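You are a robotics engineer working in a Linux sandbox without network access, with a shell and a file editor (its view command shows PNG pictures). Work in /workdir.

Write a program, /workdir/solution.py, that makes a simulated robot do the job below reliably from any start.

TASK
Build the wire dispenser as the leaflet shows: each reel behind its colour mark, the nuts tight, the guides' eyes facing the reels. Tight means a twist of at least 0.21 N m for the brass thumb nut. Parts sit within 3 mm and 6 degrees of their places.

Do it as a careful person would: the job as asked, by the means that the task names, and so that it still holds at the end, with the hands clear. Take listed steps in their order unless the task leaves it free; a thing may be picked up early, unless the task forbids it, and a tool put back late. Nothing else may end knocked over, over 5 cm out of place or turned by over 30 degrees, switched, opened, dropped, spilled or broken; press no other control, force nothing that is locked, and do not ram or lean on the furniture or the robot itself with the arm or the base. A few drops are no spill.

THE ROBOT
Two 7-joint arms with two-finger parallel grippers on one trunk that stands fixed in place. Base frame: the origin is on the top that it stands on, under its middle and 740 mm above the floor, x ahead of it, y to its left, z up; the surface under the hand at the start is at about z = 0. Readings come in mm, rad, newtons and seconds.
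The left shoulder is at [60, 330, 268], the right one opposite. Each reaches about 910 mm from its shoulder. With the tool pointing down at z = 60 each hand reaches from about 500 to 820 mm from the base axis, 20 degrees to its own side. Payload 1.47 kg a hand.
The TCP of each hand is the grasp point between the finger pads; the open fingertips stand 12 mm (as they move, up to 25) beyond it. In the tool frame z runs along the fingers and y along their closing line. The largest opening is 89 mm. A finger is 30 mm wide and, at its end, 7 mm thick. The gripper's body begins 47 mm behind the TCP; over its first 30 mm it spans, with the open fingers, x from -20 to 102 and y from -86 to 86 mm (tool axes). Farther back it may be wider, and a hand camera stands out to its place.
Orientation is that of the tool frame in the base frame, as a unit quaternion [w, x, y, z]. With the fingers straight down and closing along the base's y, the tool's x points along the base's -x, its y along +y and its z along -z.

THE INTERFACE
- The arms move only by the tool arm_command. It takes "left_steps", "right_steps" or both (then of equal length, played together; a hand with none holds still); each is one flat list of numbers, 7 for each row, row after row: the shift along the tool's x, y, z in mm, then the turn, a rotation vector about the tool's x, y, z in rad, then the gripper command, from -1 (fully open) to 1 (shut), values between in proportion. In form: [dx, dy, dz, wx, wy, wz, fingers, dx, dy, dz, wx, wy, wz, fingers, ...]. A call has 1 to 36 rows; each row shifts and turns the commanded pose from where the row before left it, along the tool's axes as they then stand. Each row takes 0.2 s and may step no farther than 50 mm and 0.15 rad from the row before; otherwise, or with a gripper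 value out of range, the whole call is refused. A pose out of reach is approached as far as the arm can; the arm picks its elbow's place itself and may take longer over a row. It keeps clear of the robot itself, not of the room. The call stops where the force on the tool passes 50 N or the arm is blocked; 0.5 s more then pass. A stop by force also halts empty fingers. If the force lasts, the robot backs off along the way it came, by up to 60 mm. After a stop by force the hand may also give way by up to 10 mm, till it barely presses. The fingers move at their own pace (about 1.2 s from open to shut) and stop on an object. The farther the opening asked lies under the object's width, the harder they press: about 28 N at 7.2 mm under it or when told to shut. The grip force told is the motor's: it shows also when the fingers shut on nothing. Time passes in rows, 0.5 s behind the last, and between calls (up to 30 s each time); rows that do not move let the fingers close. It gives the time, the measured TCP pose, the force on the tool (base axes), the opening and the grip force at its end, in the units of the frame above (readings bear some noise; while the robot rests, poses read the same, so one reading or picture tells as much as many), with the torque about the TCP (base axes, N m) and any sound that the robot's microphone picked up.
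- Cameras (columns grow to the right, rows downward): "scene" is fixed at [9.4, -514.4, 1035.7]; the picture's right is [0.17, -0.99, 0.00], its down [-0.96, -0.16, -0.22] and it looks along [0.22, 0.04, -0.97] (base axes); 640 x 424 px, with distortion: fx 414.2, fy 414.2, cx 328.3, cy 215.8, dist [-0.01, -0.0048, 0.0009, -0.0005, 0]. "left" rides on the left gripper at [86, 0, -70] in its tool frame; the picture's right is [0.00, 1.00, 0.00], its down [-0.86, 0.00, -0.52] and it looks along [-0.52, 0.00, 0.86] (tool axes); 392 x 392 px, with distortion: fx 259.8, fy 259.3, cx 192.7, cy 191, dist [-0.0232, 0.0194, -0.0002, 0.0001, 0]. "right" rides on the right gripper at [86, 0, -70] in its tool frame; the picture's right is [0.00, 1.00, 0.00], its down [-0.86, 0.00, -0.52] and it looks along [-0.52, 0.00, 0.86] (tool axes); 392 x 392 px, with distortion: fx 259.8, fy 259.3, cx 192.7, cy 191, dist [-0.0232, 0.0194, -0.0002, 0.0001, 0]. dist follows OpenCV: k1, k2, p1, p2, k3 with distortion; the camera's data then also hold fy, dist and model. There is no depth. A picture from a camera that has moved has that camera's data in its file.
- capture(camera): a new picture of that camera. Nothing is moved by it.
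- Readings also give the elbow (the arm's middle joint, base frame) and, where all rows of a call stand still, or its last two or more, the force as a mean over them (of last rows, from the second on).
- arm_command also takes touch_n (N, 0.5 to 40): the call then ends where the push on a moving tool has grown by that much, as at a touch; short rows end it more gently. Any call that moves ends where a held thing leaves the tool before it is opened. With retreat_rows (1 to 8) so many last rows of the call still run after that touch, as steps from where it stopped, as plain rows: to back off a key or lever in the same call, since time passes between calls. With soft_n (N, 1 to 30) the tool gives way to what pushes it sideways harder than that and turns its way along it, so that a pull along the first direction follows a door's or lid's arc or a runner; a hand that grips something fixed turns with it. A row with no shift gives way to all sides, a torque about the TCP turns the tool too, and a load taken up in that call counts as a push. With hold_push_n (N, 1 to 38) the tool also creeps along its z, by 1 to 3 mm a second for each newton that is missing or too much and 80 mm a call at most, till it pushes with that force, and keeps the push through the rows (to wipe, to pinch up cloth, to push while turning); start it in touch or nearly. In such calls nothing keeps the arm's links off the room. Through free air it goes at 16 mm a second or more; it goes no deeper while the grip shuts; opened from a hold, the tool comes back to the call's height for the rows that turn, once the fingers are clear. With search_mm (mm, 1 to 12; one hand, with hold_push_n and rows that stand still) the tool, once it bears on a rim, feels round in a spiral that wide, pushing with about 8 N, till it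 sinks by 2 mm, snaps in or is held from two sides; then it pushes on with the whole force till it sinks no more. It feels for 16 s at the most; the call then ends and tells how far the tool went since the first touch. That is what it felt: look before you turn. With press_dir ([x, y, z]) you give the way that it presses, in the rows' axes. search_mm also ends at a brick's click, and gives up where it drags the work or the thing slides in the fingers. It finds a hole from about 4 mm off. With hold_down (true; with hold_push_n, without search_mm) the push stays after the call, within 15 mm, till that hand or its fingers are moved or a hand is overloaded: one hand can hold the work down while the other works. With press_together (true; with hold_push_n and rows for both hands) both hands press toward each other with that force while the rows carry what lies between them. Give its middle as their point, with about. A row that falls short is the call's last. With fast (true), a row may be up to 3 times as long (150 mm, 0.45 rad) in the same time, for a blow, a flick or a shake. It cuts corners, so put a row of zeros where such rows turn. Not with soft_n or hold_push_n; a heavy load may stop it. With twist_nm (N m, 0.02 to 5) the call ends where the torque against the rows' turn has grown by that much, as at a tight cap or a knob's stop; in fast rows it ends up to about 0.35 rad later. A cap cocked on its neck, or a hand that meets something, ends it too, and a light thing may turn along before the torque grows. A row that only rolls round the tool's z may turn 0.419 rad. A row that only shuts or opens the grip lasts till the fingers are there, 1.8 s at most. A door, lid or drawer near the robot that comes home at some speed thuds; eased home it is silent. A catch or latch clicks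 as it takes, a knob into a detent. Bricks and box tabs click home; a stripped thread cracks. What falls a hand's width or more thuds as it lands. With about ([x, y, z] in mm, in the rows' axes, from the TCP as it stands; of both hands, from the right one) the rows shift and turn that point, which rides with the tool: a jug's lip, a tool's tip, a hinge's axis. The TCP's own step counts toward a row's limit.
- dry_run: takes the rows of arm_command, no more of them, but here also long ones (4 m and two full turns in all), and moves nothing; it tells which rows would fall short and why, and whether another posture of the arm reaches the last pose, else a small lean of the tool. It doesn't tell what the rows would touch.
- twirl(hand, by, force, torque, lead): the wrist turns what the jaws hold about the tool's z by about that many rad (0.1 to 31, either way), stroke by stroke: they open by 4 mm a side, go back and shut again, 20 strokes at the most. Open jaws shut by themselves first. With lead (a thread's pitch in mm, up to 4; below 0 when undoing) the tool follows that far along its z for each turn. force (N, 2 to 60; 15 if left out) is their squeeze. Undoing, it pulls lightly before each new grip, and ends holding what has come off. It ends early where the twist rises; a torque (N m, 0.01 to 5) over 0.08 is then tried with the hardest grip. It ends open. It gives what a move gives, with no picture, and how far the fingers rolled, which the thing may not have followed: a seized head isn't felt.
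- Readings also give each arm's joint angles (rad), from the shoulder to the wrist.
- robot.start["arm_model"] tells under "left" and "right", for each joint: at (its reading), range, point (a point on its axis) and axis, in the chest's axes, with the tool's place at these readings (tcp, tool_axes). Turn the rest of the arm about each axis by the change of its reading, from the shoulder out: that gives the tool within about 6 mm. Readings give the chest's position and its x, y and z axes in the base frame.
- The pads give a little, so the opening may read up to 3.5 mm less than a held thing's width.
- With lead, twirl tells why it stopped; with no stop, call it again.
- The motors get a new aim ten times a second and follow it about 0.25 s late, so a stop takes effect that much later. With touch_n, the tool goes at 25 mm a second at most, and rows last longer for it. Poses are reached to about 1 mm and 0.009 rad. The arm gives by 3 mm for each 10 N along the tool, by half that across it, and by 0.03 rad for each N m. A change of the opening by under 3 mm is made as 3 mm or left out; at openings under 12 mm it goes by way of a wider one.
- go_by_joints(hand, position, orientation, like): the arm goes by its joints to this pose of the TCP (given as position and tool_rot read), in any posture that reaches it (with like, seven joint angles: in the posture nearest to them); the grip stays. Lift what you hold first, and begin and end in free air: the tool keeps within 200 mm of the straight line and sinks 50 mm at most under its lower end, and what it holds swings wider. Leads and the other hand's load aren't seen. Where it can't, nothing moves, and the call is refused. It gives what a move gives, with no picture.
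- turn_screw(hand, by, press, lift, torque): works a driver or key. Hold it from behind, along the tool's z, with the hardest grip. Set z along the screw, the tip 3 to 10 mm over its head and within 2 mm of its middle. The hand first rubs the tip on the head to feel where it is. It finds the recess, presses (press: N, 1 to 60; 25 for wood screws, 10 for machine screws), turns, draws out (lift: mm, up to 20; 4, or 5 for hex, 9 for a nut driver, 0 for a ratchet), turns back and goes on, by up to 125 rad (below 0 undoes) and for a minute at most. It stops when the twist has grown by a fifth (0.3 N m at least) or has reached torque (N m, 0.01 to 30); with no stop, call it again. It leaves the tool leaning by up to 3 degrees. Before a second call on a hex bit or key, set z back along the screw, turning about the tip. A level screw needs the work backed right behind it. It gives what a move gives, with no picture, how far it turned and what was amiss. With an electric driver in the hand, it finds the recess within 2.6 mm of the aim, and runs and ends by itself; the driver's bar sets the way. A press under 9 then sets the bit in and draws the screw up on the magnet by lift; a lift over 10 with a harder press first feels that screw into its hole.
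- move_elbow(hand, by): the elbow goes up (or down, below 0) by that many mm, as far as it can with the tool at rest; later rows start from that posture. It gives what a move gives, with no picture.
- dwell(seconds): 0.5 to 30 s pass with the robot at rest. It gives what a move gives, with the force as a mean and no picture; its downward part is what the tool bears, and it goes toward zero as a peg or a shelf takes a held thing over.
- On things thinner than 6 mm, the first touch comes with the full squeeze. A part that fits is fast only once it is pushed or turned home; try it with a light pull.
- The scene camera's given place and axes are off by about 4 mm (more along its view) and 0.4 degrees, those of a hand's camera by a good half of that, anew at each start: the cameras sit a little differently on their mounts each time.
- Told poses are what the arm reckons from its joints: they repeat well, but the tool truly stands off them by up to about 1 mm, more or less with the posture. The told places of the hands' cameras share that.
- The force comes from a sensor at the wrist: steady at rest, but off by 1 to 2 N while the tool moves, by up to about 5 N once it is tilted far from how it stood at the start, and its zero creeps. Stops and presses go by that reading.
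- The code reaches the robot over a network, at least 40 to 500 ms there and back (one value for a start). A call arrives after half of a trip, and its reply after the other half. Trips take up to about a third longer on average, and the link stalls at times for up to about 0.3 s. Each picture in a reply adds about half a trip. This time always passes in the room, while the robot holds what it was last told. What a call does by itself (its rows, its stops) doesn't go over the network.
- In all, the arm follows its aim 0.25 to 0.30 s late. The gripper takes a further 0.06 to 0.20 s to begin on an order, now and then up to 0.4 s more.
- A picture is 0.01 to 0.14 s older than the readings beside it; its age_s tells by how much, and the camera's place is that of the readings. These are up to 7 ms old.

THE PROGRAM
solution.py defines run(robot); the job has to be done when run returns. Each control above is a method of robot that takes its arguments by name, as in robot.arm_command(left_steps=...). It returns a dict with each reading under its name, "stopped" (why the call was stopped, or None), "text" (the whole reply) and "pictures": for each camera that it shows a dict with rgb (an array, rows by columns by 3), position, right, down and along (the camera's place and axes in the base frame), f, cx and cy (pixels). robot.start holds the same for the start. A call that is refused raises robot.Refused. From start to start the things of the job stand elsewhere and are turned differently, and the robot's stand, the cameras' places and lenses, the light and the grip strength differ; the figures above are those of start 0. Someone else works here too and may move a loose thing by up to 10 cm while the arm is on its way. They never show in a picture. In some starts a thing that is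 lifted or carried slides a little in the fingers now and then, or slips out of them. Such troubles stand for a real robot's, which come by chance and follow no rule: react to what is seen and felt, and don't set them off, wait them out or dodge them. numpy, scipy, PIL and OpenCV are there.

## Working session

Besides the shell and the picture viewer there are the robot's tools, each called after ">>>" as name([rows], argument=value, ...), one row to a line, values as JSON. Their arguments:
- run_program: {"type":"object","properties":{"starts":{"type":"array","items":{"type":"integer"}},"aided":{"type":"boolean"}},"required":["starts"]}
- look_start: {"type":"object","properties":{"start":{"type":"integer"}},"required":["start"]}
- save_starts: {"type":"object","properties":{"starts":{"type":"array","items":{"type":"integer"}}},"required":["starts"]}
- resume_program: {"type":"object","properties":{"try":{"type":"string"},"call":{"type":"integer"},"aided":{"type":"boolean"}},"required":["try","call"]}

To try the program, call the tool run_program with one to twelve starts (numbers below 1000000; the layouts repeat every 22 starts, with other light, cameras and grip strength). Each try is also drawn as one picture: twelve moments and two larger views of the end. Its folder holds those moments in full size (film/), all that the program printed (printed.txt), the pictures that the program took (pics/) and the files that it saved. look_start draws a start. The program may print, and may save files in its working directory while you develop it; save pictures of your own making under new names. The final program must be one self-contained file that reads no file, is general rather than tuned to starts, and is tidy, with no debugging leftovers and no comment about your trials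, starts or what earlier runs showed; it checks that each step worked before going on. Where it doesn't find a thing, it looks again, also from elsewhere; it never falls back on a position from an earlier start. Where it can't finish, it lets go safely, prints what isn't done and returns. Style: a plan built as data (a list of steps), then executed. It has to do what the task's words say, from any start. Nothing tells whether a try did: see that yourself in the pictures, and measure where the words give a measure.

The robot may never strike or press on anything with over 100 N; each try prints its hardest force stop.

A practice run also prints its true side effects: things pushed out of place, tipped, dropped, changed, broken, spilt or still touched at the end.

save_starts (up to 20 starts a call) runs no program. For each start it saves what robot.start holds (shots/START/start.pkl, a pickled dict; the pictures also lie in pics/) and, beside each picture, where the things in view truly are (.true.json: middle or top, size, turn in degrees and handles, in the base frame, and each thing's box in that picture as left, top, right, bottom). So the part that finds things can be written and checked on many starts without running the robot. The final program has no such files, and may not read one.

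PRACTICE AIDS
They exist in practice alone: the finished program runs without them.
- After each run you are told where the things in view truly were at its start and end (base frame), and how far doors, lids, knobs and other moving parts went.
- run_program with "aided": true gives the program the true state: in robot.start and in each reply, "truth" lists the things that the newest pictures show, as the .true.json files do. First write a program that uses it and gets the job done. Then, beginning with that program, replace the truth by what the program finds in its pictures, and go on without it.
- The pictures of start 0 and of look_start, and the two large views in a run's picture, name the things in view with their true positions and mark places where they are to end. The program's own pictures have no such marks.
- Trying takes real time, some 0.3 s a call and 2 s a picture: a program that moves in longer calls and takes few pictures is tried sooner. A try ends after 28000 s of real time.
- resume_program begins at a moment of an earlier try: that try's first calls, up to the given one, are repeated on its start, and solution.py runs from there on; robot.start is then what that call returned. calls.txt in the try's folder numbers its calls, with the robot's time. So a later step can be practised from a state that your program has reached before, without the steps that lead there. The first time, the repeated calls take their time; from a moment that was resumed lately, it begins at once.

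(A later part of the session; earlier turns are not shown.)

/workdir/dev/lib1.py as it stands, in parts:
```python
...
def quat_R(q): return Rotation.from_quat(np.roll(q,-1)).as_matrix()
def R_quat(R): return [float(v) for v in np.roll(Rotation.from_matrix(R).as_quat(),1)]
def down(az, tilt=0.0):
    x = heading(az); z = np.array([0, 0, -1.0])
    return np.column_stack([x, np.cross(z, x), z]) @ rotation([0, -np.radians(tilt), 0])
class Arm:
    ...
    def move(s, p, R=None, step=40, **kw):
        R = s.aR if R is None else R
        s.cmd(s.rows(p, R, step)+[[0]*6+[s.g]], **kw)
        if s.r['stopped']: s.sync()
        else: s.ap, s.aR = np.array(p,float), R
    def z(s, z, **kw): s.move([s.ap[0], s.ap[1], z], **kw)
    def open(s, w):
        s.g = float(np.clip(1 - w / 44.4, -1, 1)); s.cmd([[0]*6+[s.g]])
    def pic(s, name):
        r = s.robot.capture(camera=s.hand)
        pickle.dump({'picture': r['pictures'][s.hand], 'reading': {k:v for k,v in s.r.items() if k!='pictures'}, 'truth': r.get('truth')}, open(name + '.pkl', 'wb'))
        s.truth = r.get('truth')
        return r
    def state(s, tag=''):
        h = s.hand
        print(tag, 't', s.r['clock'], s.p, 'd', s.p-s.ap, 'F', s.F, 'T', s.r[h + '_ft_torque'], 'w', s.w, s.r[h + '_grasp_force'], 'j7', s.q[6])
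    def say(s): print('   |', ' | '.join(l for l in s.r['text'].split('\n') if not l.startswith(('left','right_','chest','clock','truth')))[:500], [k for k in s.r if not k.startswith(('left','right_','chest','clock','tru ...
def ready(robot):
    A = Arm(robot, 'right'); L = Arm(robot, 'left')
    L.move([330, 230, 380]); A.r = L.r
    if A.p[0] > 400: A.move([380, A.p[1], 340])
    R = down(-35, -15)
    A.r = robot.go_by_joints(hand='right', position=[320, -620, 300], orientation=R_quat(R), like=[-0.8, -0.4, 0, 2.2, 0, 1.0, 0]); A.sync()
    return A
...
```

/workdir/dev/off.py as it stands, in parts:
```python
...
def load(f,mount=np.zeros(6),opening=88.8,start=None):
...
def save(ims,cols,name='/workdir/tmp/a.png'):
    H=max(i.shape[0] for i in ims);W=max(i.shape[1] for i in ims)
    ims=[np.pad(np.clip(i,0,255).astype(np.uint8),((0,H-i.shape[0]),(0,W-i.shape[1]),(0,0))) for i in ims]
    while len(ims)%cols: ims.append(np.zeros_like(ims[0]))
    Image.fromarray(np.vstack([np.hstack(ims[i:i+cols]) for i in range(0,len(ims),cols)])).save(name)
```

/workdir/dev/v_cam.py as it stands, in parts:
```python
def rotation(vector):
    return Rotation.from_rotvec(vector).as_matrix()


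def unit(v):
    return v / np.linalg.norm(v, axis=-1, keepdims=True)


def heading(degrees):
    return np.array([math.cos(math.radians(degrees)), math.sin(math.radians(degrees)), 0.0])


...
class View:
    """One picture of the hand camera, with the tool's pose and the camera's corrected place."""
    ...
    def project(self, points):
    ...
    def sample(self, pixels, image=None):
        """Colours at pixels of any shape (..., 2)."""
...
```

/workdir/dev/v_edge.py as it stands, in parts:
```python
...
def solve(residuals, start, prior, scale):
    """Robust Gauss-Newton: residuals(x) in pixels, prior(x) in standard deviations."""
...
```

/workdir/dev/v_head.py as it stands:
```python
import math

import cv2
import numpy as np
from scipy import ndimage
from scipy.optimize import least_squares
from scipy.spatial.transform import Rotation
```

```bash
cd /workdir; cat > dev/v_kin.py <<'E'


class Joints:
    """The right arm's links, from the model that the robot gives."""

    def __init__(self, start):
        model = start['arm_model']['right']
        chest, place = np.array(start['chest axes'], float).T, np.array(start['chest position'], float)
        self.at, (self.low, self.high) = np.array(model['at']), np.array(model['range']).T
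        self.points = np.array(model['point']) @ chest.T + place
        self.axes = unit(np.array(model['axis']) @ chest.T)
        self.tcp, self.tool = chest @ model['tcp'] + place, chest @ np.array(model['tool_axes']).T

    def forward(self, angles):
        """The TCP, the tool's axes, and each joint's point and axis."""
        turn, shift, points, axes = np.eye(3), np.zeros(3), [], []
        for point, axis, own in zip(self.points, self.axes, rotation(self.axes * (angles - self.at)[:, None])):
            points.append(turn @ point + shift)
            axes.append(turn @ axis)
            turn = turn @ own
            shift = points[-1] - turn @ point
        return turn @ self.tcp + shift, turn @ self.tool, np.array(points), np.array(axes)

    def inverse(self, tcp, tool, like):
        """Joint angles for a pose, near like; None where there are none within the joints' ranges."""
        angles = np.array(like, float)
        for _ in range(60):
            at, axes, points, joints = self.forward(angles)
            error = np.r_[(tcp - at) / 300, Rotation.from_matrix(tool @ axes.T).as_rotvec()]
            if np.abs(error).max() < 1e-3:
                return angles
            slope = np.vstack([np.cross(joints, at - points).T / 300, joints.T])
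            step = slope.T @ np.linalg.solve(slope @ slope.T + 1e-4 * np.eye(6), error)
            angles = np.clip(angles + step * min(1, 0.3 / np.abs(step).max()), self.low + 0.02, self.high - 0.02)
        return None
E
cat > tmp/t.py <<'E'
import os; os.environ['MODS']='v_head v_cam v_kin lib1'
exec(open('dev/off.py').read())
d=pickle.load(open('runs/009_start0/start.pkl','rb')); J=Joints(d)
for f in sorted(glob.glob('runs/013_start0/g?[14].pkl')):
    r=pickle.load(open(f,'rb'))['reading']; p,R,P,A=J.forward(np.array(r['right_joint angles'])); print(p-r['right_position'],Rotation.from_matrix(R.T@quat_R(r['right_tool_rot'])).as_rotvec(),P[3],r['right_elbow'])
for r in(200,160,120,100):
  for az in (90,-90,0):
    for like in ([0.3,-0.8,-0.5,2.9,2.6,-0.9,0],[-0.3,-0.8,0.5,2.9,-2.6,-0.9,0]):
        for j7 in(-2.5,0,2.5):
            like[6]=j7;q=J.inverse(np.array([60+r,-330,68.]),down(az),like)
            if q is not None: print(r,az,q,J.forward(q)[2][[3,5]].ravel()); break
        else: print(r,az,None)
E
python tmp/t.py
```

```text
[ 0.02 -0.06  0.18] [-0.  0. -0.] [  97.22 -346.99  562.88] [97.1, -346.8, 562.9]
[-0.25  0.47 -0.14] [-0.  0.  0.] [  -6.48 -127.77  476.26] [-5.9, -127.9, 475.9]
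[-0.17  0.01 -0.12] [ 0. -0. -0.] [ 109.7  -359.58  560.03] [110.0, -360.0, 559.9]
[-0.32 -0.33  0.09] [-0.  0. -0.] [-181.12 -293.83  439.08] [-181.1, -293.9, 439.1]
200 90 [ 1.05 -0.15 -0.95  2.67  2.91 -0.57  1.87] [  89.83 -363.72  562.29  332.7  -307.76  314.95]
200 90 [-1.36 -0.29  1.16  2.7  -2.67 -0.61  0.97] [  93.64 -258.34  555.02  322.64 -373.02  314.82]
200 -90 [ 1.36 -0.29 -1.16  2.7   2.67 -0.61 -0.97] [  93.63 -401.63  554.99  322.78 -287.18  314.82]
200 -90 [-1.05 -0.15  0.95  2.67 -2.91 -0.57 -1.87] [  89.83 -296.25  562.3   332.63 -352.49  314.95]
200 0 [ 0.9  -0.12 -0.83  2.67  2.97 -0.57 -2.92] [  89.46 -354.78  563.21  334.23 -313.49  314.87]
200 0 [-1.67 -0.82  1.28  2.81 -2.11 -0.96  1.86] [ 130.63 -131.61  478.49  281.97 -402.84  314.71]
160 90 [ 0.92 -0.32 -0.73  2.82  2.76 -0.59  2.11] [  54.83 -394.87  558.52  285.3  -291.07  314.8 ]
160 90 [-1.17 -0.43  0.89  2.85 -2.57 -0.65  0.78] [  61.6  -229.14  548.15  273.42 -384.02  314.84]
160 -90 [ 1.17 -0.43 -0.9   2.85  2.57 -0.65 -0.78] [  61.57 -430.82  548.11  273.58 -276.14  314.84]
160 -90 [-0.92 -0.32  0.73  2.82 -2.76 -0.59 -2.11] [  54.84 -265.09  558.54  285.18 -369.14  314.8 ]
160 0 [ 0.8  -0.29 -0.65  2.82  2.83 -0.58 -2.7 ] [  53.23 -382.38  561.    288.79 -297.6   314.8 ]
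160 0 [-1.57 -0.89  1.13  2.95 -2.14 -0.98  1.78] [ 107.95 -116.4   469.84  235.69 -404.38  314.8 ]
120 90 [ 1.69 -1.32 -1.11  3.13  2.04 -1.33 -3.03] [ 139.54 -600.7   362.74  171.99 -254.38  314.8 ]
120 90 [-1.06 -0.58  0.7   2.99 -2.56 -0.7   0.66] [  27.42 -202.97  535.35  226.6  -390.    314.79]
120 -90 [ 0.23 -0.37 -0.16  2.93  3.03 -0.58 -1.4 ] [   5.93 -351.07  560.04  254.98 -317.51  314.8 ]
120 -90 [-0.82 -0.48  0.56  2.96 -2.72 -0.63 -2.24] [  15.63 -241.6   548.86  239.79 -376.68  314.78]
120 0 [ 0.71 -0.44 -0.49  2.95  2.79 -0.61 -2.58] [  12.39 -403.15  552.65  244.55 -289.93  314.79]
120 0 [-1.51 -0.99  0.97  3.08 -2.2  -1.03  1.69] [  89.07  -98.67  453.24  189.05 -405.48  314.8 ]
100 90 [ 0.22 -0.46 -0.14  3.    3.03 -0.6   1.75] [ -19.51 -354.58  553.89  234.79 -316.36  314.8 ]
100 90 [-1.02 -0.66  0.61  3.06 -2.59 -0.73  0.62] [   9.37 -189.74  525.76  204.17 -391.8   314.78]
100 -90 [ 0.21 -0.46 -0.14  3.    3.03 -0.6  -1.39] [ -19.52 -354.52  553.89  234.8  -316.48  314.8 ]
100 -90 [-0.78 -0.56  0.48  3.03 -2.73 -0.66 -2.27] [  -5.99 -230.38  540.76  218.02 -378.82  314.75]
100 0 [ 0.67 -0.53 -0.41  3.02  2.8  -0.64 -2.55] [ -10.57 -412.65  545.2   223.2  -287.98  314.76]
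100 0 [-0.67 -0.53  0.41  3.02 -2.8  -0.64  2.55] [ -10.52 -247.27  545.23  223.07 -372.21  314.76]
```

```bash
cd /workdir
cat > dev/e10.py <<'E'
import re
def run(robot):
    A = ready(robot); J = Joints(robot.start)
    for name,like,azs in (('R',[1.0,-0.7,-0.9,2.7,2.5,-1.0,-1.0],(-90,-45,0)),('L',[-1.0,-0.7,0.9,2.7,-2.5,-1.0,1.0],(90,0))):
        p=np.array([300,-330,200.]); q=J.inverse(p,down(azs[0]),like); print(name,q)
        try: A.r = robot.go_by_joints(hand='right', position=list(p), orientation=R_quat(down(azs[0])), like=[float(x) for x in q])
        except robot.Refused as e: print('refused',e); continue
        A.ap,A.aR=p,down(azs[0]); A.state(); print(A.q,A.r['right_elbow']); A.say()
        for az in azs:
            for z,lean in((68,0),(35,0),(130,0),(68,15)):
                R=down(az,lean if az==0 else -lean if az==90 else lean); ap,aR=A.ap,A.aR
                def leg(p,R,n):
                    w = Rotation.from_matrix(A.aR.T @ R).as_rotvec(); d = np.array(p, float) - A.ap; out=[]; Rc=A.aR
                    for i in range(n): out.append(list(Rc.T @ d / n) + list(w / n) + [0.5]); Rc = Rc @ rotation(w / n)
                    A.ap,A.aR=np.array(p,float),R; return out
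                rows=leg([260,-330,z],R,4)+leg([140,-330,z],R,24); A.ap,A.aR=ap,aR
                t=robot.dry_run(right_steps=[float(v) for r in rows for v in r])['text']; m=re.search(r'row (\d+)',t)
                print(name,az,z,lean,'ok' if not m else (200-5*(int(m.group(1))-4), re.search(r'\(row \d+: ([^;]*)',t).group(1)[:40]))
E
cat dev/v_head.py dev/v_cam.py dev/v_kin.py dev/lib1.py dev/e10.py > solution.py
```

```text
(no output)
```

>>> run_program(starts=[0], aided=true)

```text
start 0: the program ran to its end; ended at 11 s after 16 calls; force stops 0; side effects: none; picture: runs/014_start0/film.png
truly, at the start (base frame, mm): dispenser base middle [226.0, -464.0, 46.0], turned -82.0 degrees; brake hub middle [404.0, -386.0, 9.0], turned 173.0 degrees; yellow wire reel middle [393.0, -250.0, 23.0], turned -175.0 degrees; clamp hub middle [156.0, -650.0, 9.0], turned 179.0 degrees; wire guide middle [368.0, -458.0, 30.0], turned -90.0 degrees; brake hub middle [317.0, -288.0, 9.0], turned 172.0 degrees; white wire reel middle [242.0, -278.0, 23.0], turned 163.0 degrees; clamp hub middle [285.0, -675.0, 9.0], turned -176.0 degrees; wire guide middle [368.0, -510.0, 30.0], turned -90.0 degrees; brake hub middle [404.0, -165.0, 9.0], turned -177.0 degrees; blue wire reel middle [228.0, -191.0, 23.0], turned 166.0 degrees; clamp hub middle [347.0, -610.0, 9.0], turned -180.0 degrees; wire guide middle [368.0, -562.0, 30.0], turned -90.0 degrees; brass thumb nut middle [146.0, -704.0, 7.0], turned 157.0 degrees; brass thumb nut middle [229.0, -725.0, 7.0], turned 174.0 degrees; brass thumb nut middle [401.0, -632.0, 7.0], turned -166.0 degrees
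truly, at the end (base frame, mm): dispenser base middle [226.0, -464.0, 46.0], turned -82.0 degrees; brake hub middle [404.0, -386.0, 9.0], turned 173.0 degrees; yellow wire reel middle [393.0, -250.0, 23.0], turned -175.0 degrees; clamp hub middle [156.0, -650.0, 9.0], turned 179.0 degrees; brake hub middle [317.0, -288.0, 9.0], turned 172.0 degrees; white wire reel middle [242.0, -278.0, 23.0], turned 163.0 degrees; clamp hub middle [285.0, -675.0, 9.0], turned -176.0 degrees; brake hub middle [404.0, -165.0, 9.0], turned -177.0 degrees; blue wire reel middle [228.0, -191.0, 23.0], turned 166.0 degrees; clamp hub middle [347.0, -610.0, 9.0], turned -180.0 degrees; wire guide middle [368.0, -562.0, 30.0], turned -90.0 degrees; brass thumb nut middle [146.0, -704.0, 7.0], turned 157.0 degrees; brass thumb nut middle [229.0, -725.0, 7.0], turned 174.0 degrees; brass thumb nut middle [401.0, -632.0, 7.0], turned -166.0 degrees; leaflet middle [541.0, -387.0, 133.0], turned -91.0 degrees; small latch lock middle [360.0, 210.0, 19.0], turned -90.0 degrees
R [ 1.26 -0.5  -0.94  2.4   2.7  -1.1  -0.97]
 t 9.2 [ 299.6 -329.5  200.4] d [-0.4  0.5  0.4] F [ 0.4  0.5 -0.8] T [-0.07, 0.06, -0.01] w 88.8 0.1 j7 -0.974
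[ 1.26 -0.49 -0.94  2.4   2.7  -1.1  -0.97] [65.9, -449.0, 541.1]
   |  []
R -90 68 0 (155, "the arm would meet the robot's body")
R -90 35 0 (160, "the arm would meet the robot's body")
R -90 130 0 (150, "the arm would meet the robot's body")
R -90 68 15 (155, "the arm would meet the robot's body")
R -45 68 0 (120, "the arm would meet the robot's body")
R -45 35 0 (125, "the arm would meet the robot's body")
R -45 130 0 (115, "the arm would meet the robot's body")
R -45 68 15 (125, "the arm would meet the robot's body")
R 0 68 0 (125, "the arm would meet the robot's body")
R 0 35 0 (130, "the arm would meet the robot's body")
R 0 130 0 (120, "the arm would meet the robot's body")
R 0 68 15 (100, "the arm would meet the robot's body")
L [-1.26 -0.5   0.94  2.4  -2.7  -1.1   0.97]
refused it found no way there; nothing moved
```

```bash
cd /workdir
cat > dev/e11.py <<'E'
import re
def run(robot):
    A = Arm(robot); A.state('start'); J=Joints(robot.start) if 'arm_model' in robot.start else None
    yaw=-81.5; c=np.array([226.,-464,0]); u,v=heading(yaw),heading(yaw+90)
    def show(): print([(t['name'][:5],t['centre'],t['yaw'],t['tilt']) for t in A.truth if t['name'] in('white wire reel','dispenser base')])
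    S=c+28*v
    A.move([S[0],S[1],160],down(yaw+180)); A.state(); A.open(74); A.z(54,touch_n=5); A.open(0); A.state('reel'); A.pic('b0')
    for k in range(3):
        A.move(A.ap+5*v,step=2); A.state('drag')
    A.pic('b1'); show()
    A.move(A.ap,rotation([0,0,-0.15])@A.aR); A.state('turn'); A.pic('b2'); show()
    A.open(74); A.z(180); A.pic('b3'); show()
    p=np.array([300,-330,200.])
    A.r = robot.go_by_joints(hand='right', position=list(p), orientation=R_quat(down(-90)), like=[1.26,-0.5,-0.94,2.4,2.7,-1.1,-0.97]); A.ap,A.aR=p,down(-90); A.state()
    for w in (11,26):
        A.open(w)
        for az,z,lean in((-90,68,0),(-70,68,0),(-55,68,0),(-25,68,0),(0,68,0),(0,72,8)):
                R=down(az,lean); ap,aR=A.ap,A.aR
                def leg(p,R,n):
                    w = Rotation.from_matrix(A.aR.T @ R).as_rotvec(); d = np.array(p, float) - A.ap; out=[]; Rc=A.aR
                    for i in range(n): out.append(list(Rc.T @ d / n) + list(w / n) + [A.g]); Rc = Rc @ rotation(w / n)
                    A.ap,A.aR=np.array(p,float),R; return out
                rows=leg([260,-330,z],R,4)+leg([140,-330,z],R,24); A.ap,A.aR=ap,aR
                t=robot.dry_run(right_steps=[float(v) for r in rows for v in r])['text']; m=re.search(r'row (\d+)',t)
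                print(w,az,z,lean,'ok' if not m else (200-5*(int(m.group(1))-4), re.search(r'\(row \d+: ([^;]*)',t).group(1)[-20:]))
E
cat dev/v_head.py dev/v_cam.py dev/v_kin.py dev/lib1.py dev/e11.py > solution.py
```

```text
(no output)
```

>>> resume_program(try="013_start0", call=113, aided=true)

```text
start 0: the program ran to its end; ended at 366 s after 29 calls; force stops 0; side effects: none; picture: runs/015_start0/film.png
truly, at the start (base frame, mm): dispenser base middle [226.0, -464.0, 46.0], turned -82.0 degrees; brake hub middle [404.0, -386.0, 9.0], turned 173.0 degrees; yellow wire reel middle [393.0, -250.0, 23.0], turned -175.0 degrees; clamp hub middle [156.0, -650.0, 9.0], turned 179.0 degrees; wire guide middle [368.0, -458.0, 30.0], turned -90.0 degrees; brake hub middle [317.0, -288.0, 9.0], turned 172.0 degrees; white wire reel middle [242.0, -278.0, 23.0], turned 163.0 degrees; clamp hub middle [285.0, -675.0, 9.0], turned -176.0 degrees; wire guide middle [368.0, -510.0, 30.0], turned -90.0 degrees; brake hub middle [404.0, -165.0, 9.0], turned -177.0 degrees; blue wire reel middle [228.0, -191.0, 23.0], turned 166.0 degrees; clamp hub middle [347.0, -610.0, 9.0], turned -180.0 degrees; wire guide middle [368.0, -562.0, 30.0], turned -90.0 degrees; brass thumb nut middle [146.0, -704.0, 7.0], turned 157.0 degrees; brass thumb nut middle [229.0, -725.0, 7.0], turned 174.0 degrees; brass thumb nut middle [401.0, -632.0, 7.0], turned -166.0 degrees
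truly, at the end (base frame, mm): dispenser base middle [237.0, -461.0, 46.0], turned -81.0 degrees; brake hub middle [404.0, -386.0, 9.0], turned 173.0 degrees; yellow wire reel middle [393.0, -250.0, 23.0], turned -175.0 degrees; clamp hub middle [156.0, -650.0, 9.0], turned 179.0 degrees; wire guide middle [178.0, -381.0, 38.0], turned -81.0 degrees; white wire reel middle [265.0, -456.0, 45.0], turned -102.0 degrees; clamp hub middle [265.0, -456.0, 69.0], turned -81.0 degrees; brake hub middle [404.0, -165.0, 9.0], turned -177.0 degrees; blue wire reel middle [228.0, -191.0, 23.0], turned 166.0 degrees; clamp hub middle [347.0, -610.0, 9.0], turned -180.0 degrees; wire guide middle [368.0, -562.0, 30.0], turned -90.0 degrees; brass thumb nut middle [146.0, -704.0, 7.0], turned 157.0 degrees; brass thumb nut middle [265.0, -456.0, 85.0], turned -117.0 degrees; brass thumb nut middle [401.0, -632.0, 7.0], turned -166.0 degrees; leaflet middle [541.0, -387.0, 133.0], turned -91.0 degrees; small latch lock middle [360.0, 210.0, 19.0], turned -90.0 degrees
start t 337.5 [ 166.4 -390.8  159.3] d [0. 0. 0.] F [ 0.3  0.3 -0.6] T [-0.02, 0.06, 0.0] w 25.5 0.1 j7 -2.077
 t 338.9 [ 254.6 -459.1  160. ] d [0.91 0.76 0.  ] F [ 0.4  0.2 -0.2] T [-0.03, 0.07, -0.02] w 25.5 0.1 j7 -1.916
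reel t 347.7 [ 253.7 -459.5   54.2] d [0.01 0.36 0.2 ] F [0.  0.7 0.6] T [-0.01, 0.11, 0.04] w 54.3 27.4 j7 -1.899
drag t 349.3 [ 254.  -459.6   54.1] d [-4.64 -0.48  0.1 ] F [-15.2  -6.6   2.5] T [-0.1, -0.14, 0.0] w 54.3 27.4 j7 -1.894
drag t 350.8 [ 259.3 -458.2   53.5] d [-4.28  0.18 -0.5 ] F [-12.9  -2.5   1.6] T [-0.35, 0.32, -0.24] w 54.0 26.7 j7 -1.883
drag t 352.2 [ 263.7 -457.1   53.5] d [-4.83  0.54 -0.5 ] F [-12.8  -2.6   2.5] T [-0.05, 0.52, 0.02] w 54.0 27.3 j7 -1.878
[('dispe', [235.0, -462.0, 46.0], -80.0, 0), ('white', [264.0, -457.0, 45.0], -97.0, 0)]
turn t 353.6 [ 265.6 -457.1   53.4] d [-2.93  0.54 -0.6 ] F [-10.6  -3.1   1.6] T [0.07, 0.13, 0.73] w 54.3 27.7 j7 -1.765
[('dispe', [237.0, -461.0, 46.0], -81.0, 0), ('white', [265.0, -456.0, 45.0], -102.0, 0)]
[('dispe', [237.0, -461.0, 46.0], -81.0, 0), ('white', [265.0, -456.0, 45.0], -102.0, 0)]
 t 361.7 [ 299.6 -329.9  200. ] d [-0.4  0.1  0. ] F [-0.2  0.4 -1. ] T [-0.06, -0.01, -0.02] w 74.1 0.1 j7 -0.97
11 -90 68 0 (125, "eet the robot's body")
11 -70 68 0 (125, "eet the robot's body")
11 -55 68 0 (115, "eet the robot's body")
11 -25 68 0 (125, "eet the robot's body")
11 0 68 0 (125, "eet the robot's body")
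11 0 72 8 (110, "eet the robot's body")
26 -90 68 0 (130, "eet the robot's body")
26 -70 68 0 (130, "eet the robot's body")
26 -55 68 0 (120, "eet the robot's body")
26 -25 68 0 (125, "eet the robot's body")
26 0 68 0 (125, "eet the robot's body")
26 0 72 8 (110, "eet the robot's body")
```

```bash
cd /workdir
python - <<'E'
import os; os.environ['MODS']='v_head v_cam'
exec(open('/workdir/dev/off.py').read())
ims=[]
for n in ('g0','g1','h100','h175'):
    r=pickle.load(open(f'/workdir/runs/007_start0/{n}.pkl','rb')); p=r['pictures']['left']
    v=View(p,{'right_position':[0,0,0],'right_tool_rot':[1,0,0,0],'right_grip_width':0},np.zeros(6))
    X,Z=np.meshgrid(np.arange(-130,130,0.5),np.arange(230,-40,-0.5))
    P=np.stack([330+X,-200+0*X,209.5+Z],-1)
    im=v.sample(v.project(P)); im=(255*(im/255)**0.55).astype(np.uint8).copy()
    for k in range(-120,130,20): im[:,int((k+130)*2)]=(0,255,255) if k else (255,0,0)
    for k in range(-20,230,20): im[int((230-k)*2)]=(0,255,255) if k else (255,0,0)
    ims.append(im)
save(ims,4)
E
python - <<'E'
import pickle,numpy as np
for s in range(22):
    import json,glob
    T={}
    for f in glob.glob(f'/workdir/shots/{s}/**/*.true.json',recursive=True):
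        j=json.load(open(f)); j=j if isinstance(j,list) else j.get('things',j.get('truth'))
        for t in j: T[(t['name'],tuple(t['centre']))]=t
    b=[t for t in T.values() if t['name']=='dispenser base']
    if not b: print(s,'no base'); continue
    b=b[0]; a=np.radians(b['yaw']); u=np.array([np.cos(a),np.sin(a)]); v=np.array([-u[1],u[0]]); c=np.array(b['centre'][:2])-[60,-330]
    rs=[np.linalg.norm(np.array(t['centre'][:2])-[60,-330]) for t in T.values() if 'hub' in t['name'] or 'nut' in t['name'] or 'reel' in t['name']]
    print(s,b['centre'][:2],b['yaw'],'sock',[int(np.linalg.norm(c+k*88*u-46*v)) for k in(-1,0,1)],'spin',[int(np.linalg.norm(c+k*88*u+28*v)) for k in(-1,0,1)],'col in base',(-c@u).round(),(-c@v).round(),'parts r',int(min(rs)),int(max(rs)))
E
```

```text
0 [226.0, -464.0] -82.0 sock [120, 184, 263] spin [186, 233, 299] col in base -156.0 -146.0 parts r 189 455
1 [223.0, -469.0] -84.0 sock [121, 185, 263] spin [188, 234, 300] col in base -155.0 -148.0 parts r 137 479
2 [262.0, -466.0] -85.0 sock [157, 209, 280] spin [226, 265, 324] col in base -153.0 -189.0 parts r 157 439
3 [219.0, -444.0] -88.0 sock [113, 161, 234] spin [185, 218, 276] col in base -119.0 -155.0 parts r 126 485
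4 [210.0, -452.0] -80.0 sock [99, 166, 247] spin [165, 212, 280] col in base -146.0 -127.0 parts r 170 531
5 [223.0, -453.0] -89.0 sock [120, 170, 242] spin [192, 226, 285] col in base -126.0 -161.0 parts r 180 504
6 [207.0, -457.0] -98.0 sock [118, 157, 226] spin [192, 218, 271] col in base -105.0 -163.0 parts r 135 461
7 [208.0, -446.0] -84.0 sock [98, 158, 236] spin [168, 209, 272] col in base -131.0 -135.0 parts r 188 474
8 [221.0, -446.0] -77.0 sock [104, 171, 251] spin [170, 217, 285] col in base -149.0 -131.0 parts r 126 438
9 [206.0, -455.0] -92.0 sock [109, 158, 232] spin [181, 214, 273] col in base -120.0 -150.0 parts r 176 483
10 [239.0, -453.0] -98.0 sock [148, 177, 237] spin [222, 242, 289] col in base -97.0 -194.0 parts r 128 463
11 [233.0, -437.0] -93.0 sock [132, 164, 228] spin [206, 228, 277] col in base -98.0 -178.0 parts r 146 481
12 [218.0, -442.0] -92.0 sock [117, 157, 226] spin [190, 217, 271] col in base -106.0 -162.0 parts r 158 460
13 [250.0, -436.0] -92.0 sock [148, 177, 238] spin [221, 242, 290] col in base -99.0 -194.0 parts r 159 475
14 [225.0, -444.0] -87.0 sock [117, 166, 238] spin [189, 223, 281] col in base -122.0 -159.0 parts r 141 437
15 [222.0, -457.0] -77.0 sock [110, 180, 261] spin [173, 224, 293] col in base -160.0 -129.0 parts r 144 459
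16 [230.0, -448.0] -101.0 sock [143, 165, 223] spin [217, 232, 276] col in base -83.0 -189.0 parts r 119 452
17 [237.0, -453.0] -96.0 sock [143, 176, 239] spin [217, 240, 289] col in base -104.0 -189.0 parts r 188 490
18 [241.0, -470.0] -89.0 sock [143, 195, 266] spin [213, 251, 309] col in base -143.0 -179.0 parts r 109 454
19 [247.0, -437.0] -94.0 sock [148, 175, 234] spin [222, 240, 286] col in base -94.0 -194.0 parts r 149 471
20 [215.0, -371.0] -93.0 sock [123, 115, 164] spin [192, 187, 220] col in base -33.0 -157.0 parts r 159 432
21 [233.0, -440.0] -93.0 sock [133, 166, 230] spin [206, 229, 279] col in base -101.0 -179.0 parts r 151 524
```

View /workdir/tmp/a.png

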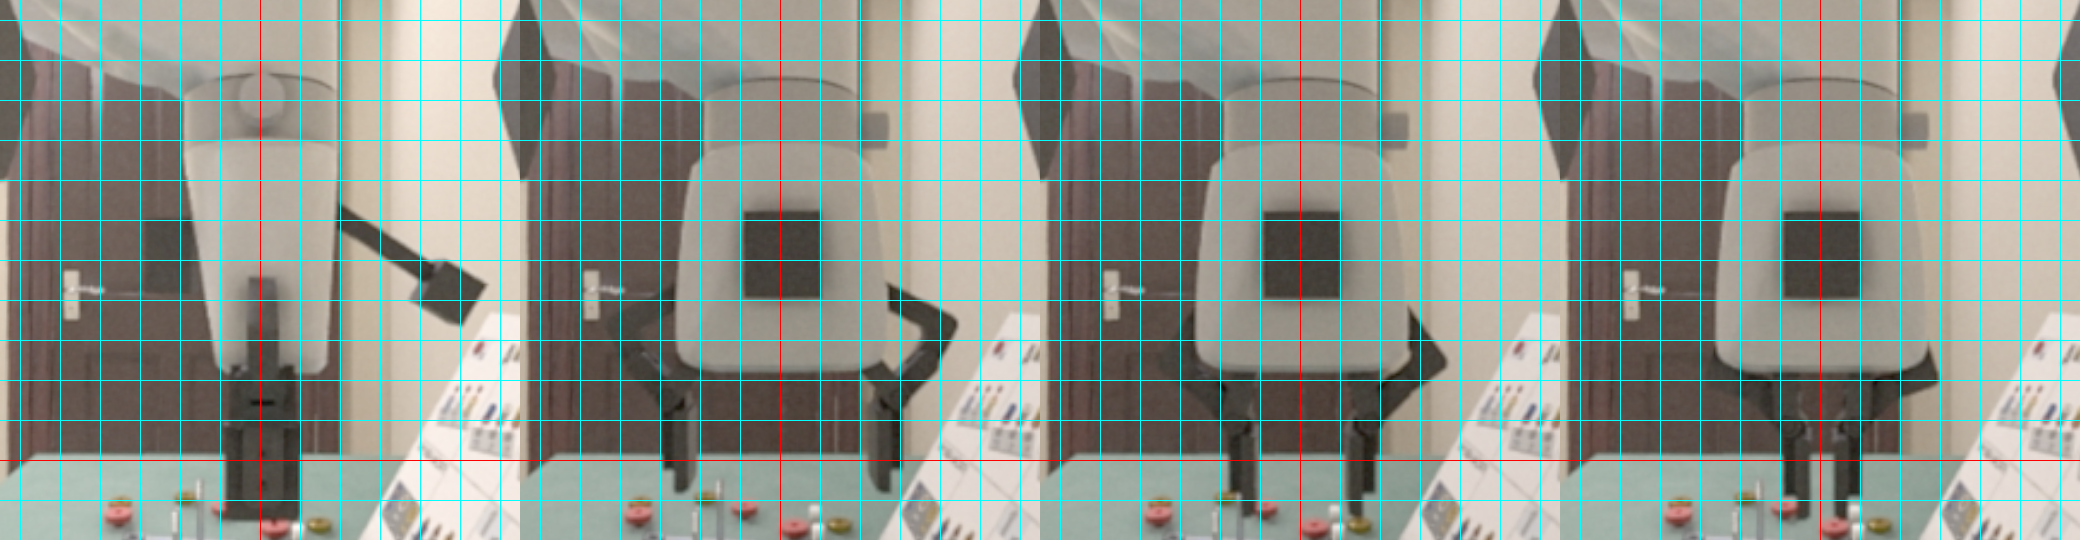

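```bash
cd /workdir
cat > dev/w0_head.py <<'E'
"""Builds the wire dispenser with the right arm and its hand camera.

Lengths are in mm and angles in degrees, in the robot's base frame. A pose of the hand is
[x, y, z, azimuth, lean]: the TCP, the way the camera's side of the hand points, and how far
the wrist leans toward that side.
"""
import functools
import math
from dataclasses import dataclass

import cv2
import numpy as np
from scipy import ndimage
from scipy.spatial.transform import Rotation

UP = np.array([0.0, 0.0, 1.0])


class Trouble(Exception):
    """An action did not work; the step that it belongs to may be tried again."""
E
cat > dev/w1_geo.py <<'E'


# ---------------------------------------------------------------- geometry

def rotation(vector):
    return Rotation.from_rotvec(vector).as_matrix()


def turned(degrees):
    return rotation(UP * math.radians(degrees))


def unit(v):
    return v / np.linalg.norm(v, axis=-1, keepdims=True)


def heading(degrees):
    return np.array([math.cos(math.radians(degrees)), math.sin(math.radians(degrees)), 0.0])


def bearing(v):
    return math.degrees(math.atan2(v[1], v[0]))


def wrap(degrees, period=360):
    return (degrees + period / 2) % period - period / 2


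def apart(a, b):
    """Distance as seen from above."""
    return math.hypot(a[0] - b[0], a[1] - b[1])


def tool_axes(azimuth, lean=0.0):
    return turned(azimuth) @ np.diag([1.0, -1.0, -1.0]) @ rotation([0, -math.radians(lean), 0])


def raised(pose, z):
    return np.r_[pose[:2], z, pose[3:]]


def slab(start, step, half):
    """Where along start + t * step a coordinate enters and leaves -half..half."""
    step = np.where(np.abs(step) < 1e-9, 1e-9, step)
    a, b = (-half - start) / step, (half - start) / step
    return np.minimum(a, b), np.maximum(a, b)


def outside(over):
    """Signed distance from a solid, given how far a point lies beyond each pair of its faces."""
    return np.linalg.norm(np.maximum(over, 0), axis=-1) + np.minimum(over.max(-1), 0)


class Box:
    def __init__(self, middle, axes, half):
        self.middle, self.axes, self.half = np.asarray(middle, float), axes, np.asarray(half, float)
        self.reach = np.linalg.norm(self.half)

    def hides(self, eye, points):
        enter, leave = slab((eye - self.middle) @ self.axes, (points - eye) @ self.axes, self.half)
        enter, leave = enter.max(-1), leave.min(-1)
        return (enter < leave) & (leave > 0) & (enter < 0.998)

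    def distance(self, points):
        return outside(np.abs((points - self.middle) @ self.axes) - self.half)

    def surface(self, spacing):
        ticks = [np.linspace(-h, h, math.ceil(2 * h / spacing) + 1) for h in self.half]
        grid = np.stack(np.meshgrid(*ticks), -1).reshape(-1, 3)
        return self.middle + grid[(np.abs(grid) > self.half - 1e-6).any(1)] @ self.axes.T


class Cylinder:
    def __init__(self, foot, axis, radius, height):
        self.axis, self.radius, self.half = np.asarray(axis, float), radius, height / 2
        self.middle = np.asarray(foot, float) + self.axis * self.half
        self.reach = math.hypot(radius, self.half)

    def split(self, vectors):
        along = vectors @ self.axis
        return along, vectors - np.multiply.outer(along, self.axis)

    def hides(self, eye, points):
        (start_z, start), (step_z, step) = self.split(eye - self.middle), self.split(points - eye)
        a = np.maximum((step * step).sum(-1), 1e-9)
        nearest = -(step @ start) / a
        room = nearest ** 2 - (start @ start - self.radius ** 2) / a
        enter, leave = slab(start_z, step_z, self.half)
        root = np.sqrt(np.maximum(room, 0))
        enter, leave = np.maximum(enter, nearest - root), np.minimum(leave, nearest + root)
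        return (room > 0) & (enter < leave) & (leave > 0) & (enter < 0.998)

    def distance(self, points):
        along, across = self.split(points - self.middle)
        return outside(np.stack([np.abs(along) - self.half, np.linalg.norm(across, axis=-1) - self.radius], -1))


def clearance(points, solids, enough=25.0):
    """The least distance between the points and the solids, or enough where it is more."""
    least = enough
    for solid in solids:
        near = points[np.linalg.norm(points - solid.middle, axis=1) < solid.reach + least]
        if len(near):
            least = min(least, solid.distance(near).min())
    return least
E
cat > dev/w2_things.py <<'E'


# ---------------------------------------------------------------- the kit

PLATE_TOP, SPINDLE_TOP, SOCKET_TOP = 12.0, 91.0, 24.3
LANES = (-88.0, 0.0, 88.0)                      # along the base; each has a spindle, a mark and a socket
SPINDLE_ROW, MARK_ROW, SOCKET_ROW = 28.0, -19.0, -46.0
THREAD_PITCH = 1.25


@dataclass(frozen=True)
class Kind:
    """A sort of part, standing as it does in the dispenser; heights count from its foot."""
    name: str
    colour: str
    tiers: tuple        # (radius, bottom, top) of the cylinders that it is made of
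    bore: float         # radius
    width: float        # between the fingers
    tips: float         # how far down the fingertips go to take it
    seat: float         # height of its foot in the dispenser


REEL_TIERS = ((28, 0, 3), (25, 3, 43), (28, 43, 46))
BRAKE = Kind('brake hub', 'black', ((21, 0, 10), (7.25, 10, 18)), 4.25, 42, 2, 12)
REELS = {colour: Kind(colour + ' wire reel', colour, REEL_TIERS, 7.5, 56, 18, 22)
         for colour in ('yellow', 'white', 'blue')}
CLAMP = Kind('clamp hub', 'red', ((7.25, 0, 8), (17, 8, 18)), 4.25, 34, 9, 60)
NUT = Kind('brass thumb nut', 'brass', ((7.25, 0, 4), (15, 4, 14)), 4.25, 30, 4, 78)
GUIDE = Kind('wire guide', 'white', ((8, 0, 33), (11, 33, 53)), 0, 11, 32, 12)


@dataclass(eq=False)
class Part:
    """Where a part is. Its z axis runs up from its foot; a guide's eye looks along its y axis."""
    kind: Kind
    foot: np.ndarray
    axes: np.ndarray

    def world(self, points):
        return self.foot + np.asarray(points, float) @ self.axes.T

    @property
    def middle(self):
        return self.world(UP * self.kind.tiers[-1][2] / 2)

    def solids(self):
        if self.kind is GUIDE:
            return [Box(self.world([0, 0, 17]), self.axes, [5.5, 5.5, 17]),
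                    Cylinder(self.world([0, -5.5, 43]), self.axes[:, 1], 10, 11)]
        return [Cylinder(self.world(UP * bottom), self.axes[:, 2], radius, top - bottom)
                for radius, bottom, top in self.kind.tiers]

    def moved(self, shift, axes):
        return Part(self.kind, shift + axes @ self.foot, axes @ self.axes)


@dataclass
class Base:
    """The dispenser's base: x runs along the lanes' row, y from the sockets to the spindles."""
    middle: np.ndarray
    yaw: float

    @property
    def axes(self):
        return turned(self.yaw)

    def world(self, points):
        return self.middle + np.asarray(points, float) @ self.axes.T

    def seat(self, kind, lane):
        """A part of this kind in its place."""
        return Part(kind, self.world([LANES[lane], SOCKET_ROW if kind is GUIDE else SPINDLE_ROW, kind.seat]), self.axes)

    def solids(self):
        solids = [Box(self.world([0, 0, 5.5]), self.axes, [125, 60, 5.5])]
        for u in LANES:
            solids.append(Cylinder(self.world([u, SPINDLE_ROW, PLATE_TOP]), UP, 4.5, SPINDLE_TOP - PLATE_TOP))
            solids.append(Box(self.world([u, SOCKET_ROW, 18]), self.axes, [10.5, 10.5, 6]))
        return solids


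class Bench:
    """What is known of the things on the table."""

    def __init__(self):
        self.base = None
        self.marks = []         # each lane's colour
        self.loose = []         # parts that wait to be taken
        self.fitted = []        # (kind, lane) of the parts in the dispenser
        self.fixtures = []      # solids of the guides' rack and the leaflet

    def solids(self, but=None):
        parts = [part for part in self.loose if part is not but] + [self.base.seat(*at) for at in self.fitted]
        return self.base.solids() + self.fixtures + [solid for part in parts for solid in part.solids()]
E
cat > dev/w3_arm.py <<'E'


# ---------------------------------------------------------------- the arm

OPEN = 88.8
CRUISE = 165.0          # height of the TCP at which any held part passes over the dispenser
COLUMN_ROOM = 72.0      # the robot keeps its hand this far from the axis of its column
FOLDED_RADIUS = 215.0   # nearer to the column than this, the wrist has to be turned over
HOME = np.array([300.0, -330.0, 230.0, -90.0, 0.0])
POSTURES = {False: [0.5, -0.9, -0.6, 2.7, -0.4, 1.3, 1.3],      # by whether the wrist is turned over
            True: [1.26, -0.5, -0.94, 2.4, 2.7, -1.1, -1.0]}


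def fingertip(opening):
    """How far the fingertips stand beyond the TCP: they swing on 55 mm links."""
    return math.sqrt(55.0 ** 2 - (opening / 2 - 8.9) ** 2) - 30.0


def span(x, y, z):
    """A box in the tool's frame from its three ranges."""
    low, high = np.array([x, y, z], float).T
    return Box((low + high) / 2, np.eye(3), np.abs(high - low) / 2)


def finger_boxes(opening):
    half, tip = opening / 2, fingertip(opening)
    return [span((-16, 16), (side * half, side * min(half + thick, 86)), (tip - back, tip - front))
            for side in (-1, 1) for thick, front, back in ((7.5, 0, 12), (14, 12, 45), (30, 45, 60), (50, 60, 95))]


@functools.lru_cache(maxsize=None)
def hand_points(opening):
    """Points all over the fingers, the gripper's body, its camera and the wrist, in the tool's frame."""
    bulk = [span((-38, 38), (-53, 53), (-160, -90)), span((-57, -28), (-19, 19), (-122, -82)),
            span((75, 110), (-16, 16), (-100, -60)), span((38, 85), (-8, 8), (-128, -88)),
            span((-42, 42), (-42, 42), (-300, -160))]
    near = finger_boxes(opening) + [span((-28, 28), (-53, 53), (-90, -47))]
    return np.vstack([box.surface(6) for box in near] + [box.surface(15) for box in bulk])


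def hand_at(pose, opening):
    return pose[:3] + hand_points(round(opening)) @ tool_axes(*pose[3:]).T


class Arm:
    """The right arm. It keeps track of the commanded pose, since rows are steps from there."""

    def __init__(self, robot):
        self.robot, self.reading = robot, robot.start
        self.column = np.array(robot.start['arm_model']['right']['point'][0]) * [1, 1, 0]
        self.fingers = -1.0
        self.aim = self.position, self.axes

    @property
    def position(self):
        return np.array(self.reading['right_position'], float)

    @property
    def axes(self):
        return Rotation.from_quat(np.roll(self.reading['right_tool_rot'], -1)).as_matrix()

    @property
    def pose(self):
        axes = self.axes
        return np.r_[self.position, bearing(axes[:, 1]) + 90, -math.degrees(math.asin(axes[2, 0]))]

    @property
    def opening(self):
        return self.reading['right_grip_width']

    @property
    def flipped(self):
        return self.reading['right_joint angles'][5] < 0

    def radius(self, point):
        return apart(point, self.column)

    def rows(self, poses, step, turn=0.14):
        """Rows from the commanded pose through the given ones, and a last one at rest."""
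        rows, (place, axes) = [], self.aim
        for pose in poses:
            shift = pose[:3] - place
            twist = Rotation.from_matrix(axes.T @ tool_axes(*pose[3:])).as_rotvec()
            count = max(1, math.ceil(max(np.linalg.norm(shift) / step, np.linalg.norm(twist) / turn)))
            for _ in range(count):
                rows.append([*(shift @ axes / count), *(twist / count), self.fingers])
                axes = axes @ rotation(twist / count)
            place = pose[:3]
        return rows + [[0.0] * 6 + [self.fingers]]

    def command(self, rows, **options):
        """Plays rows; True where they all ran."""
        for first in range(0, len(rows), 36):
            steps = np.ravel(rows[first:first + 36]).tolist()
            self.reading = self.robot.arm_command(right_steps=steps, **options)
            if self.reading['stopped'] or 'out of reach' in self.reading['text']:
                return False
        return True

    def move(self, *poses, step=45.0, **options):
        """Goes through the poses in straight lines; True where it got to the last."""
        arrived = self.command(self.rows(poses, step), **options)
        goal = poses[-1][:3].copy(), tool_axes(*poses[-1][3:])
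        if arrived:
            self.aim = goal
        elif np.allclose(goal[1], self.aim[1], atol=1e-3) and 'as far along' in str(self.reading['stopped']):
            self.aim = self.position, goal[1]
        else:
            self.aim = self.position, self.axes
        return arrived

    def settle(self, pose):
        """Goes to a near pose and takes out what the readings show it to be off by."""
        self.move(pose)
        for _ in range(2):
            if np.linalg.norm(self.position - pose[:3]) > 0.7:
                self.aim = self.position, self.aim[1]
                self.move(pose)

    def reaches(self, poses):
        steps = np.ravel(self.rows(poses, step=200.0, turn=0.6)).tolist()
        return 'fall short' not in self.robot.dry_run(right_steps=steps)['text']

    def grip(self, opening):
        self.fingers = float(np.clip(1 - 2 * opening / OPEN, -1, 1))
        self.command([[0.0] * 6 + [self.fingers]])

    def rise(self, z=CRUISE):
        """Straight up, where the hand is lower than z."""
        place, axes = self.aim
        if place[2] < z - 2:
            self.move(np.r_[place[:2], z, self.pose[3:]])

    def feel_in(self, force, search):
        """Presses down, feeling round for the hole, till the held part sinks no more."""
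        self.command([[0.0] * 6 + [self.fingers]] * 3, hold_push_n=force, search_mm=search,
                     press_dir=(-UP @ self.aim[1]).tolist())
        self.aim = self.position, self.axes

    def twirl(self, **options):
        self.reading = self.robot.twirl(hand='right', **options)
        self.aim = self.position, self.axes
        self.fingers = float(np.clip(1 - 2 * self.opening / OPEN, -1, 1))

    def swing_to(self, pose):
        """The turn about the column and the hand's own turn that lead to a pose, and the last joint's angle there."""
        swing = wrap(bearing(pose[:3] - self.column) - bearing(self.position - self.column))
        now = math.degrees(self.reading['right_joint angles'][6])
        then = wrap(now - (pose[3] - self.pose[3] - swing))
        return swing, swing + now - then, then

    def route(self, pose):
        """Poses that lead round the column to a pose at cruising height or above."""
        start = self.pose
        swing, turn, _ = self.swing_to(pose)
        radii = self.radius(start), self.radius(pose)
        count = math.ceil(max(apart(start, pose) / 45, abs(start[2] - pose[2]) / 45, abs(turn) / 24, 0.1))
        poses = []
        for share in np.arange(1, count) / count:
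            bulge = min(1.0, 4 * share * (1 - share) * abs(turn) / 60)
            radius = radii[0] + share * (radii[1] - radii[0])
            radius += bulge * (np.clip(radius, FOLDED_RADIUS, 1000) - radius)
            place = self.column + radius * heading(bearing(start[:3] - self.column) + share * swing)
            z, lean = start[[2, 4]] + share * (pose[[2, 4]] - start[[2, 4]])
            poses.append(np.r_[place[:2], z, start[3] + share * turn, lean])
        return poses + [pose]

    def take_posture(self, flipped):
        """Goes to the home pose with the wrist turned over or not."""
        self.rise()
        if self.radius(self.position) < FOLDED_RADIUS or self.position[0] > HOME[0] + 50:
            self.move(np.r_[self.column[:2] + 250 * unit(self.position[:2] - self.column[:2]), HOME[2], self.pose[3:]])
        self.rise(HOME[2])
        orientation = np.roll(Rotation.from_matrix(tool_axes(*HOME[3:])).as_quat(), 1)
        self.reading = self.robot.go_by_joints(hand='right', position=HOME[:3].tolist(),
                                               orientation=orientation.tolist(), like=POSTURES[flipped])
        self.aim = HOME[:3].copy(), tool_axes(*HOME[3:])

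    def travel(self, pose, then=()):
        """Goes to a pose in free air from which the poses in then are in reach; False where it finds no way."""
        self.rise()
        folded = self.radius(pose) < FOLDED_RADIUS
        for posture in (None, True) if folded else (None, False):
            if posture is not None:
                self.take_posture(posture)
            elif folded and not self.flipped:
                continue
            route = self.route(pose)
            if self.reaches(route + list(then)):
                if not self.move(*route):
                    raise Trouble('the arm was stopped on its way: %s' % self.reading['stopped'])
                return True
        return False

    def park_other(self):
        """Moves the left hand out of the way, to its own side."""
        goal = np.array([330.0, 230.0, 380.0])
        axes = Rotation.from_quat(np.roll(self.reading['left_tool_rot'], -1)).as_matrix()
        shift = (goal - self.reading['left_position']) @ axes
        count = math.ceil(np.linalg.norm(shift) / 45) + 1
        self.reading = self.robot.arm_command(left_steps=[*(shift / count).tolist(), 0.0, 0.0, 0.0, -1.0] * count)
E
cat > tmp/t.py <<'E'
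import os; os.environ['MODS']='w0_head w1_geo w2_things w3_arm v_kin'
exec(open('dev/off.py').read())
d=pickle.load(open('runs/009_start0/start.pkl','rb')); J=Joints(d)
Q={}
for f in (False,True):
    Q[f]=J.inverse(HOME[:3],tool_axes(*HOME[3:]),POSTURES[f]); print(Q[f],J.forward(Q[f])[2][3])
def sweep(a,b):
    for s in np.linspace(0,1,9):
        p,R,P,A=J.forward(a+s*(b-a)); H=p+hand_points(56)@R.T; print(p,R[:,2],H.min(0),H.max(0))
sweep(Q[False],Q[True])
print(len(hand_points(56)))
for az,ln in((30,10),(-100,-20)):
    a=tool_axes(az,ln); print(bearing(a[:,1])+90,-math.degrees(math.asin(a[2,0])),a[:,2])
E
python tmp/t.py
```

```text
[ 0.41 -0.9  -0.32  2.7  -0.26  1.32  1.84] [-116.26 -424.48  488.63]
[ 1.24 -0.52 -0.88  2.34  2.72 -1.19 -0.98] [  59.94 -453.62  538.82]
[ 300. -330.  230.] [ 0. -0. -1.] [ 222.   -440.    208.42] [ 378. -273.  530.]
[ 363.58 -237.27  281.03] [ 0.19  0.42 -0.89] [ 255.51 -409.33  245.92] [ 434.2  -207.74  573.98]
[ 430.37 -201.04  352.7 ] [ 0.4   0.67 -0.63] [ 256.92 -435.48  309.98] [ 484.32 -172.12  586.6 ]
[ 493.98 -223.19  402.62] [ 0.63  0.67 -0.38] [ 258.58 -461.15  348.91] [ 537.02 -192.17  571.59]
[ 537.33 -280.72  403.54] [ 0.82  0.49 -0.3 ] [ 258.09 -474.24  342.52] [ 576.99 -246.88  547.52]
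[ 540.95 -339.89  356.25] [ 0.88  0.24 -0.41] [ 254.18 -469.8   301.35] [ 577.69 -300.93  530.2 ]
[ 494.88 -372.49  287.43] [ 0.75  0.03 -0.66] [ 235.38 -486.08  244.12] [ 536.23 -315.26  523.63]
[ 406.6  -366.82  235.14] [ 0.44 -0.05 -0.9 ] [ 230.63 -475.    199.6 ] [ 461.32 -301.74  524.36]
[ 300.   -330.01  230.  ] [ 0. -0. -1.] [ 222.   -440.    208.42] [ 378.   -273.    530.01]
2760
29.999999999999993 10.0 [-0.15 -0.09 -0.98]
260.0 -19.999999999999996 [-0.06 -0.34 -0.94]
```

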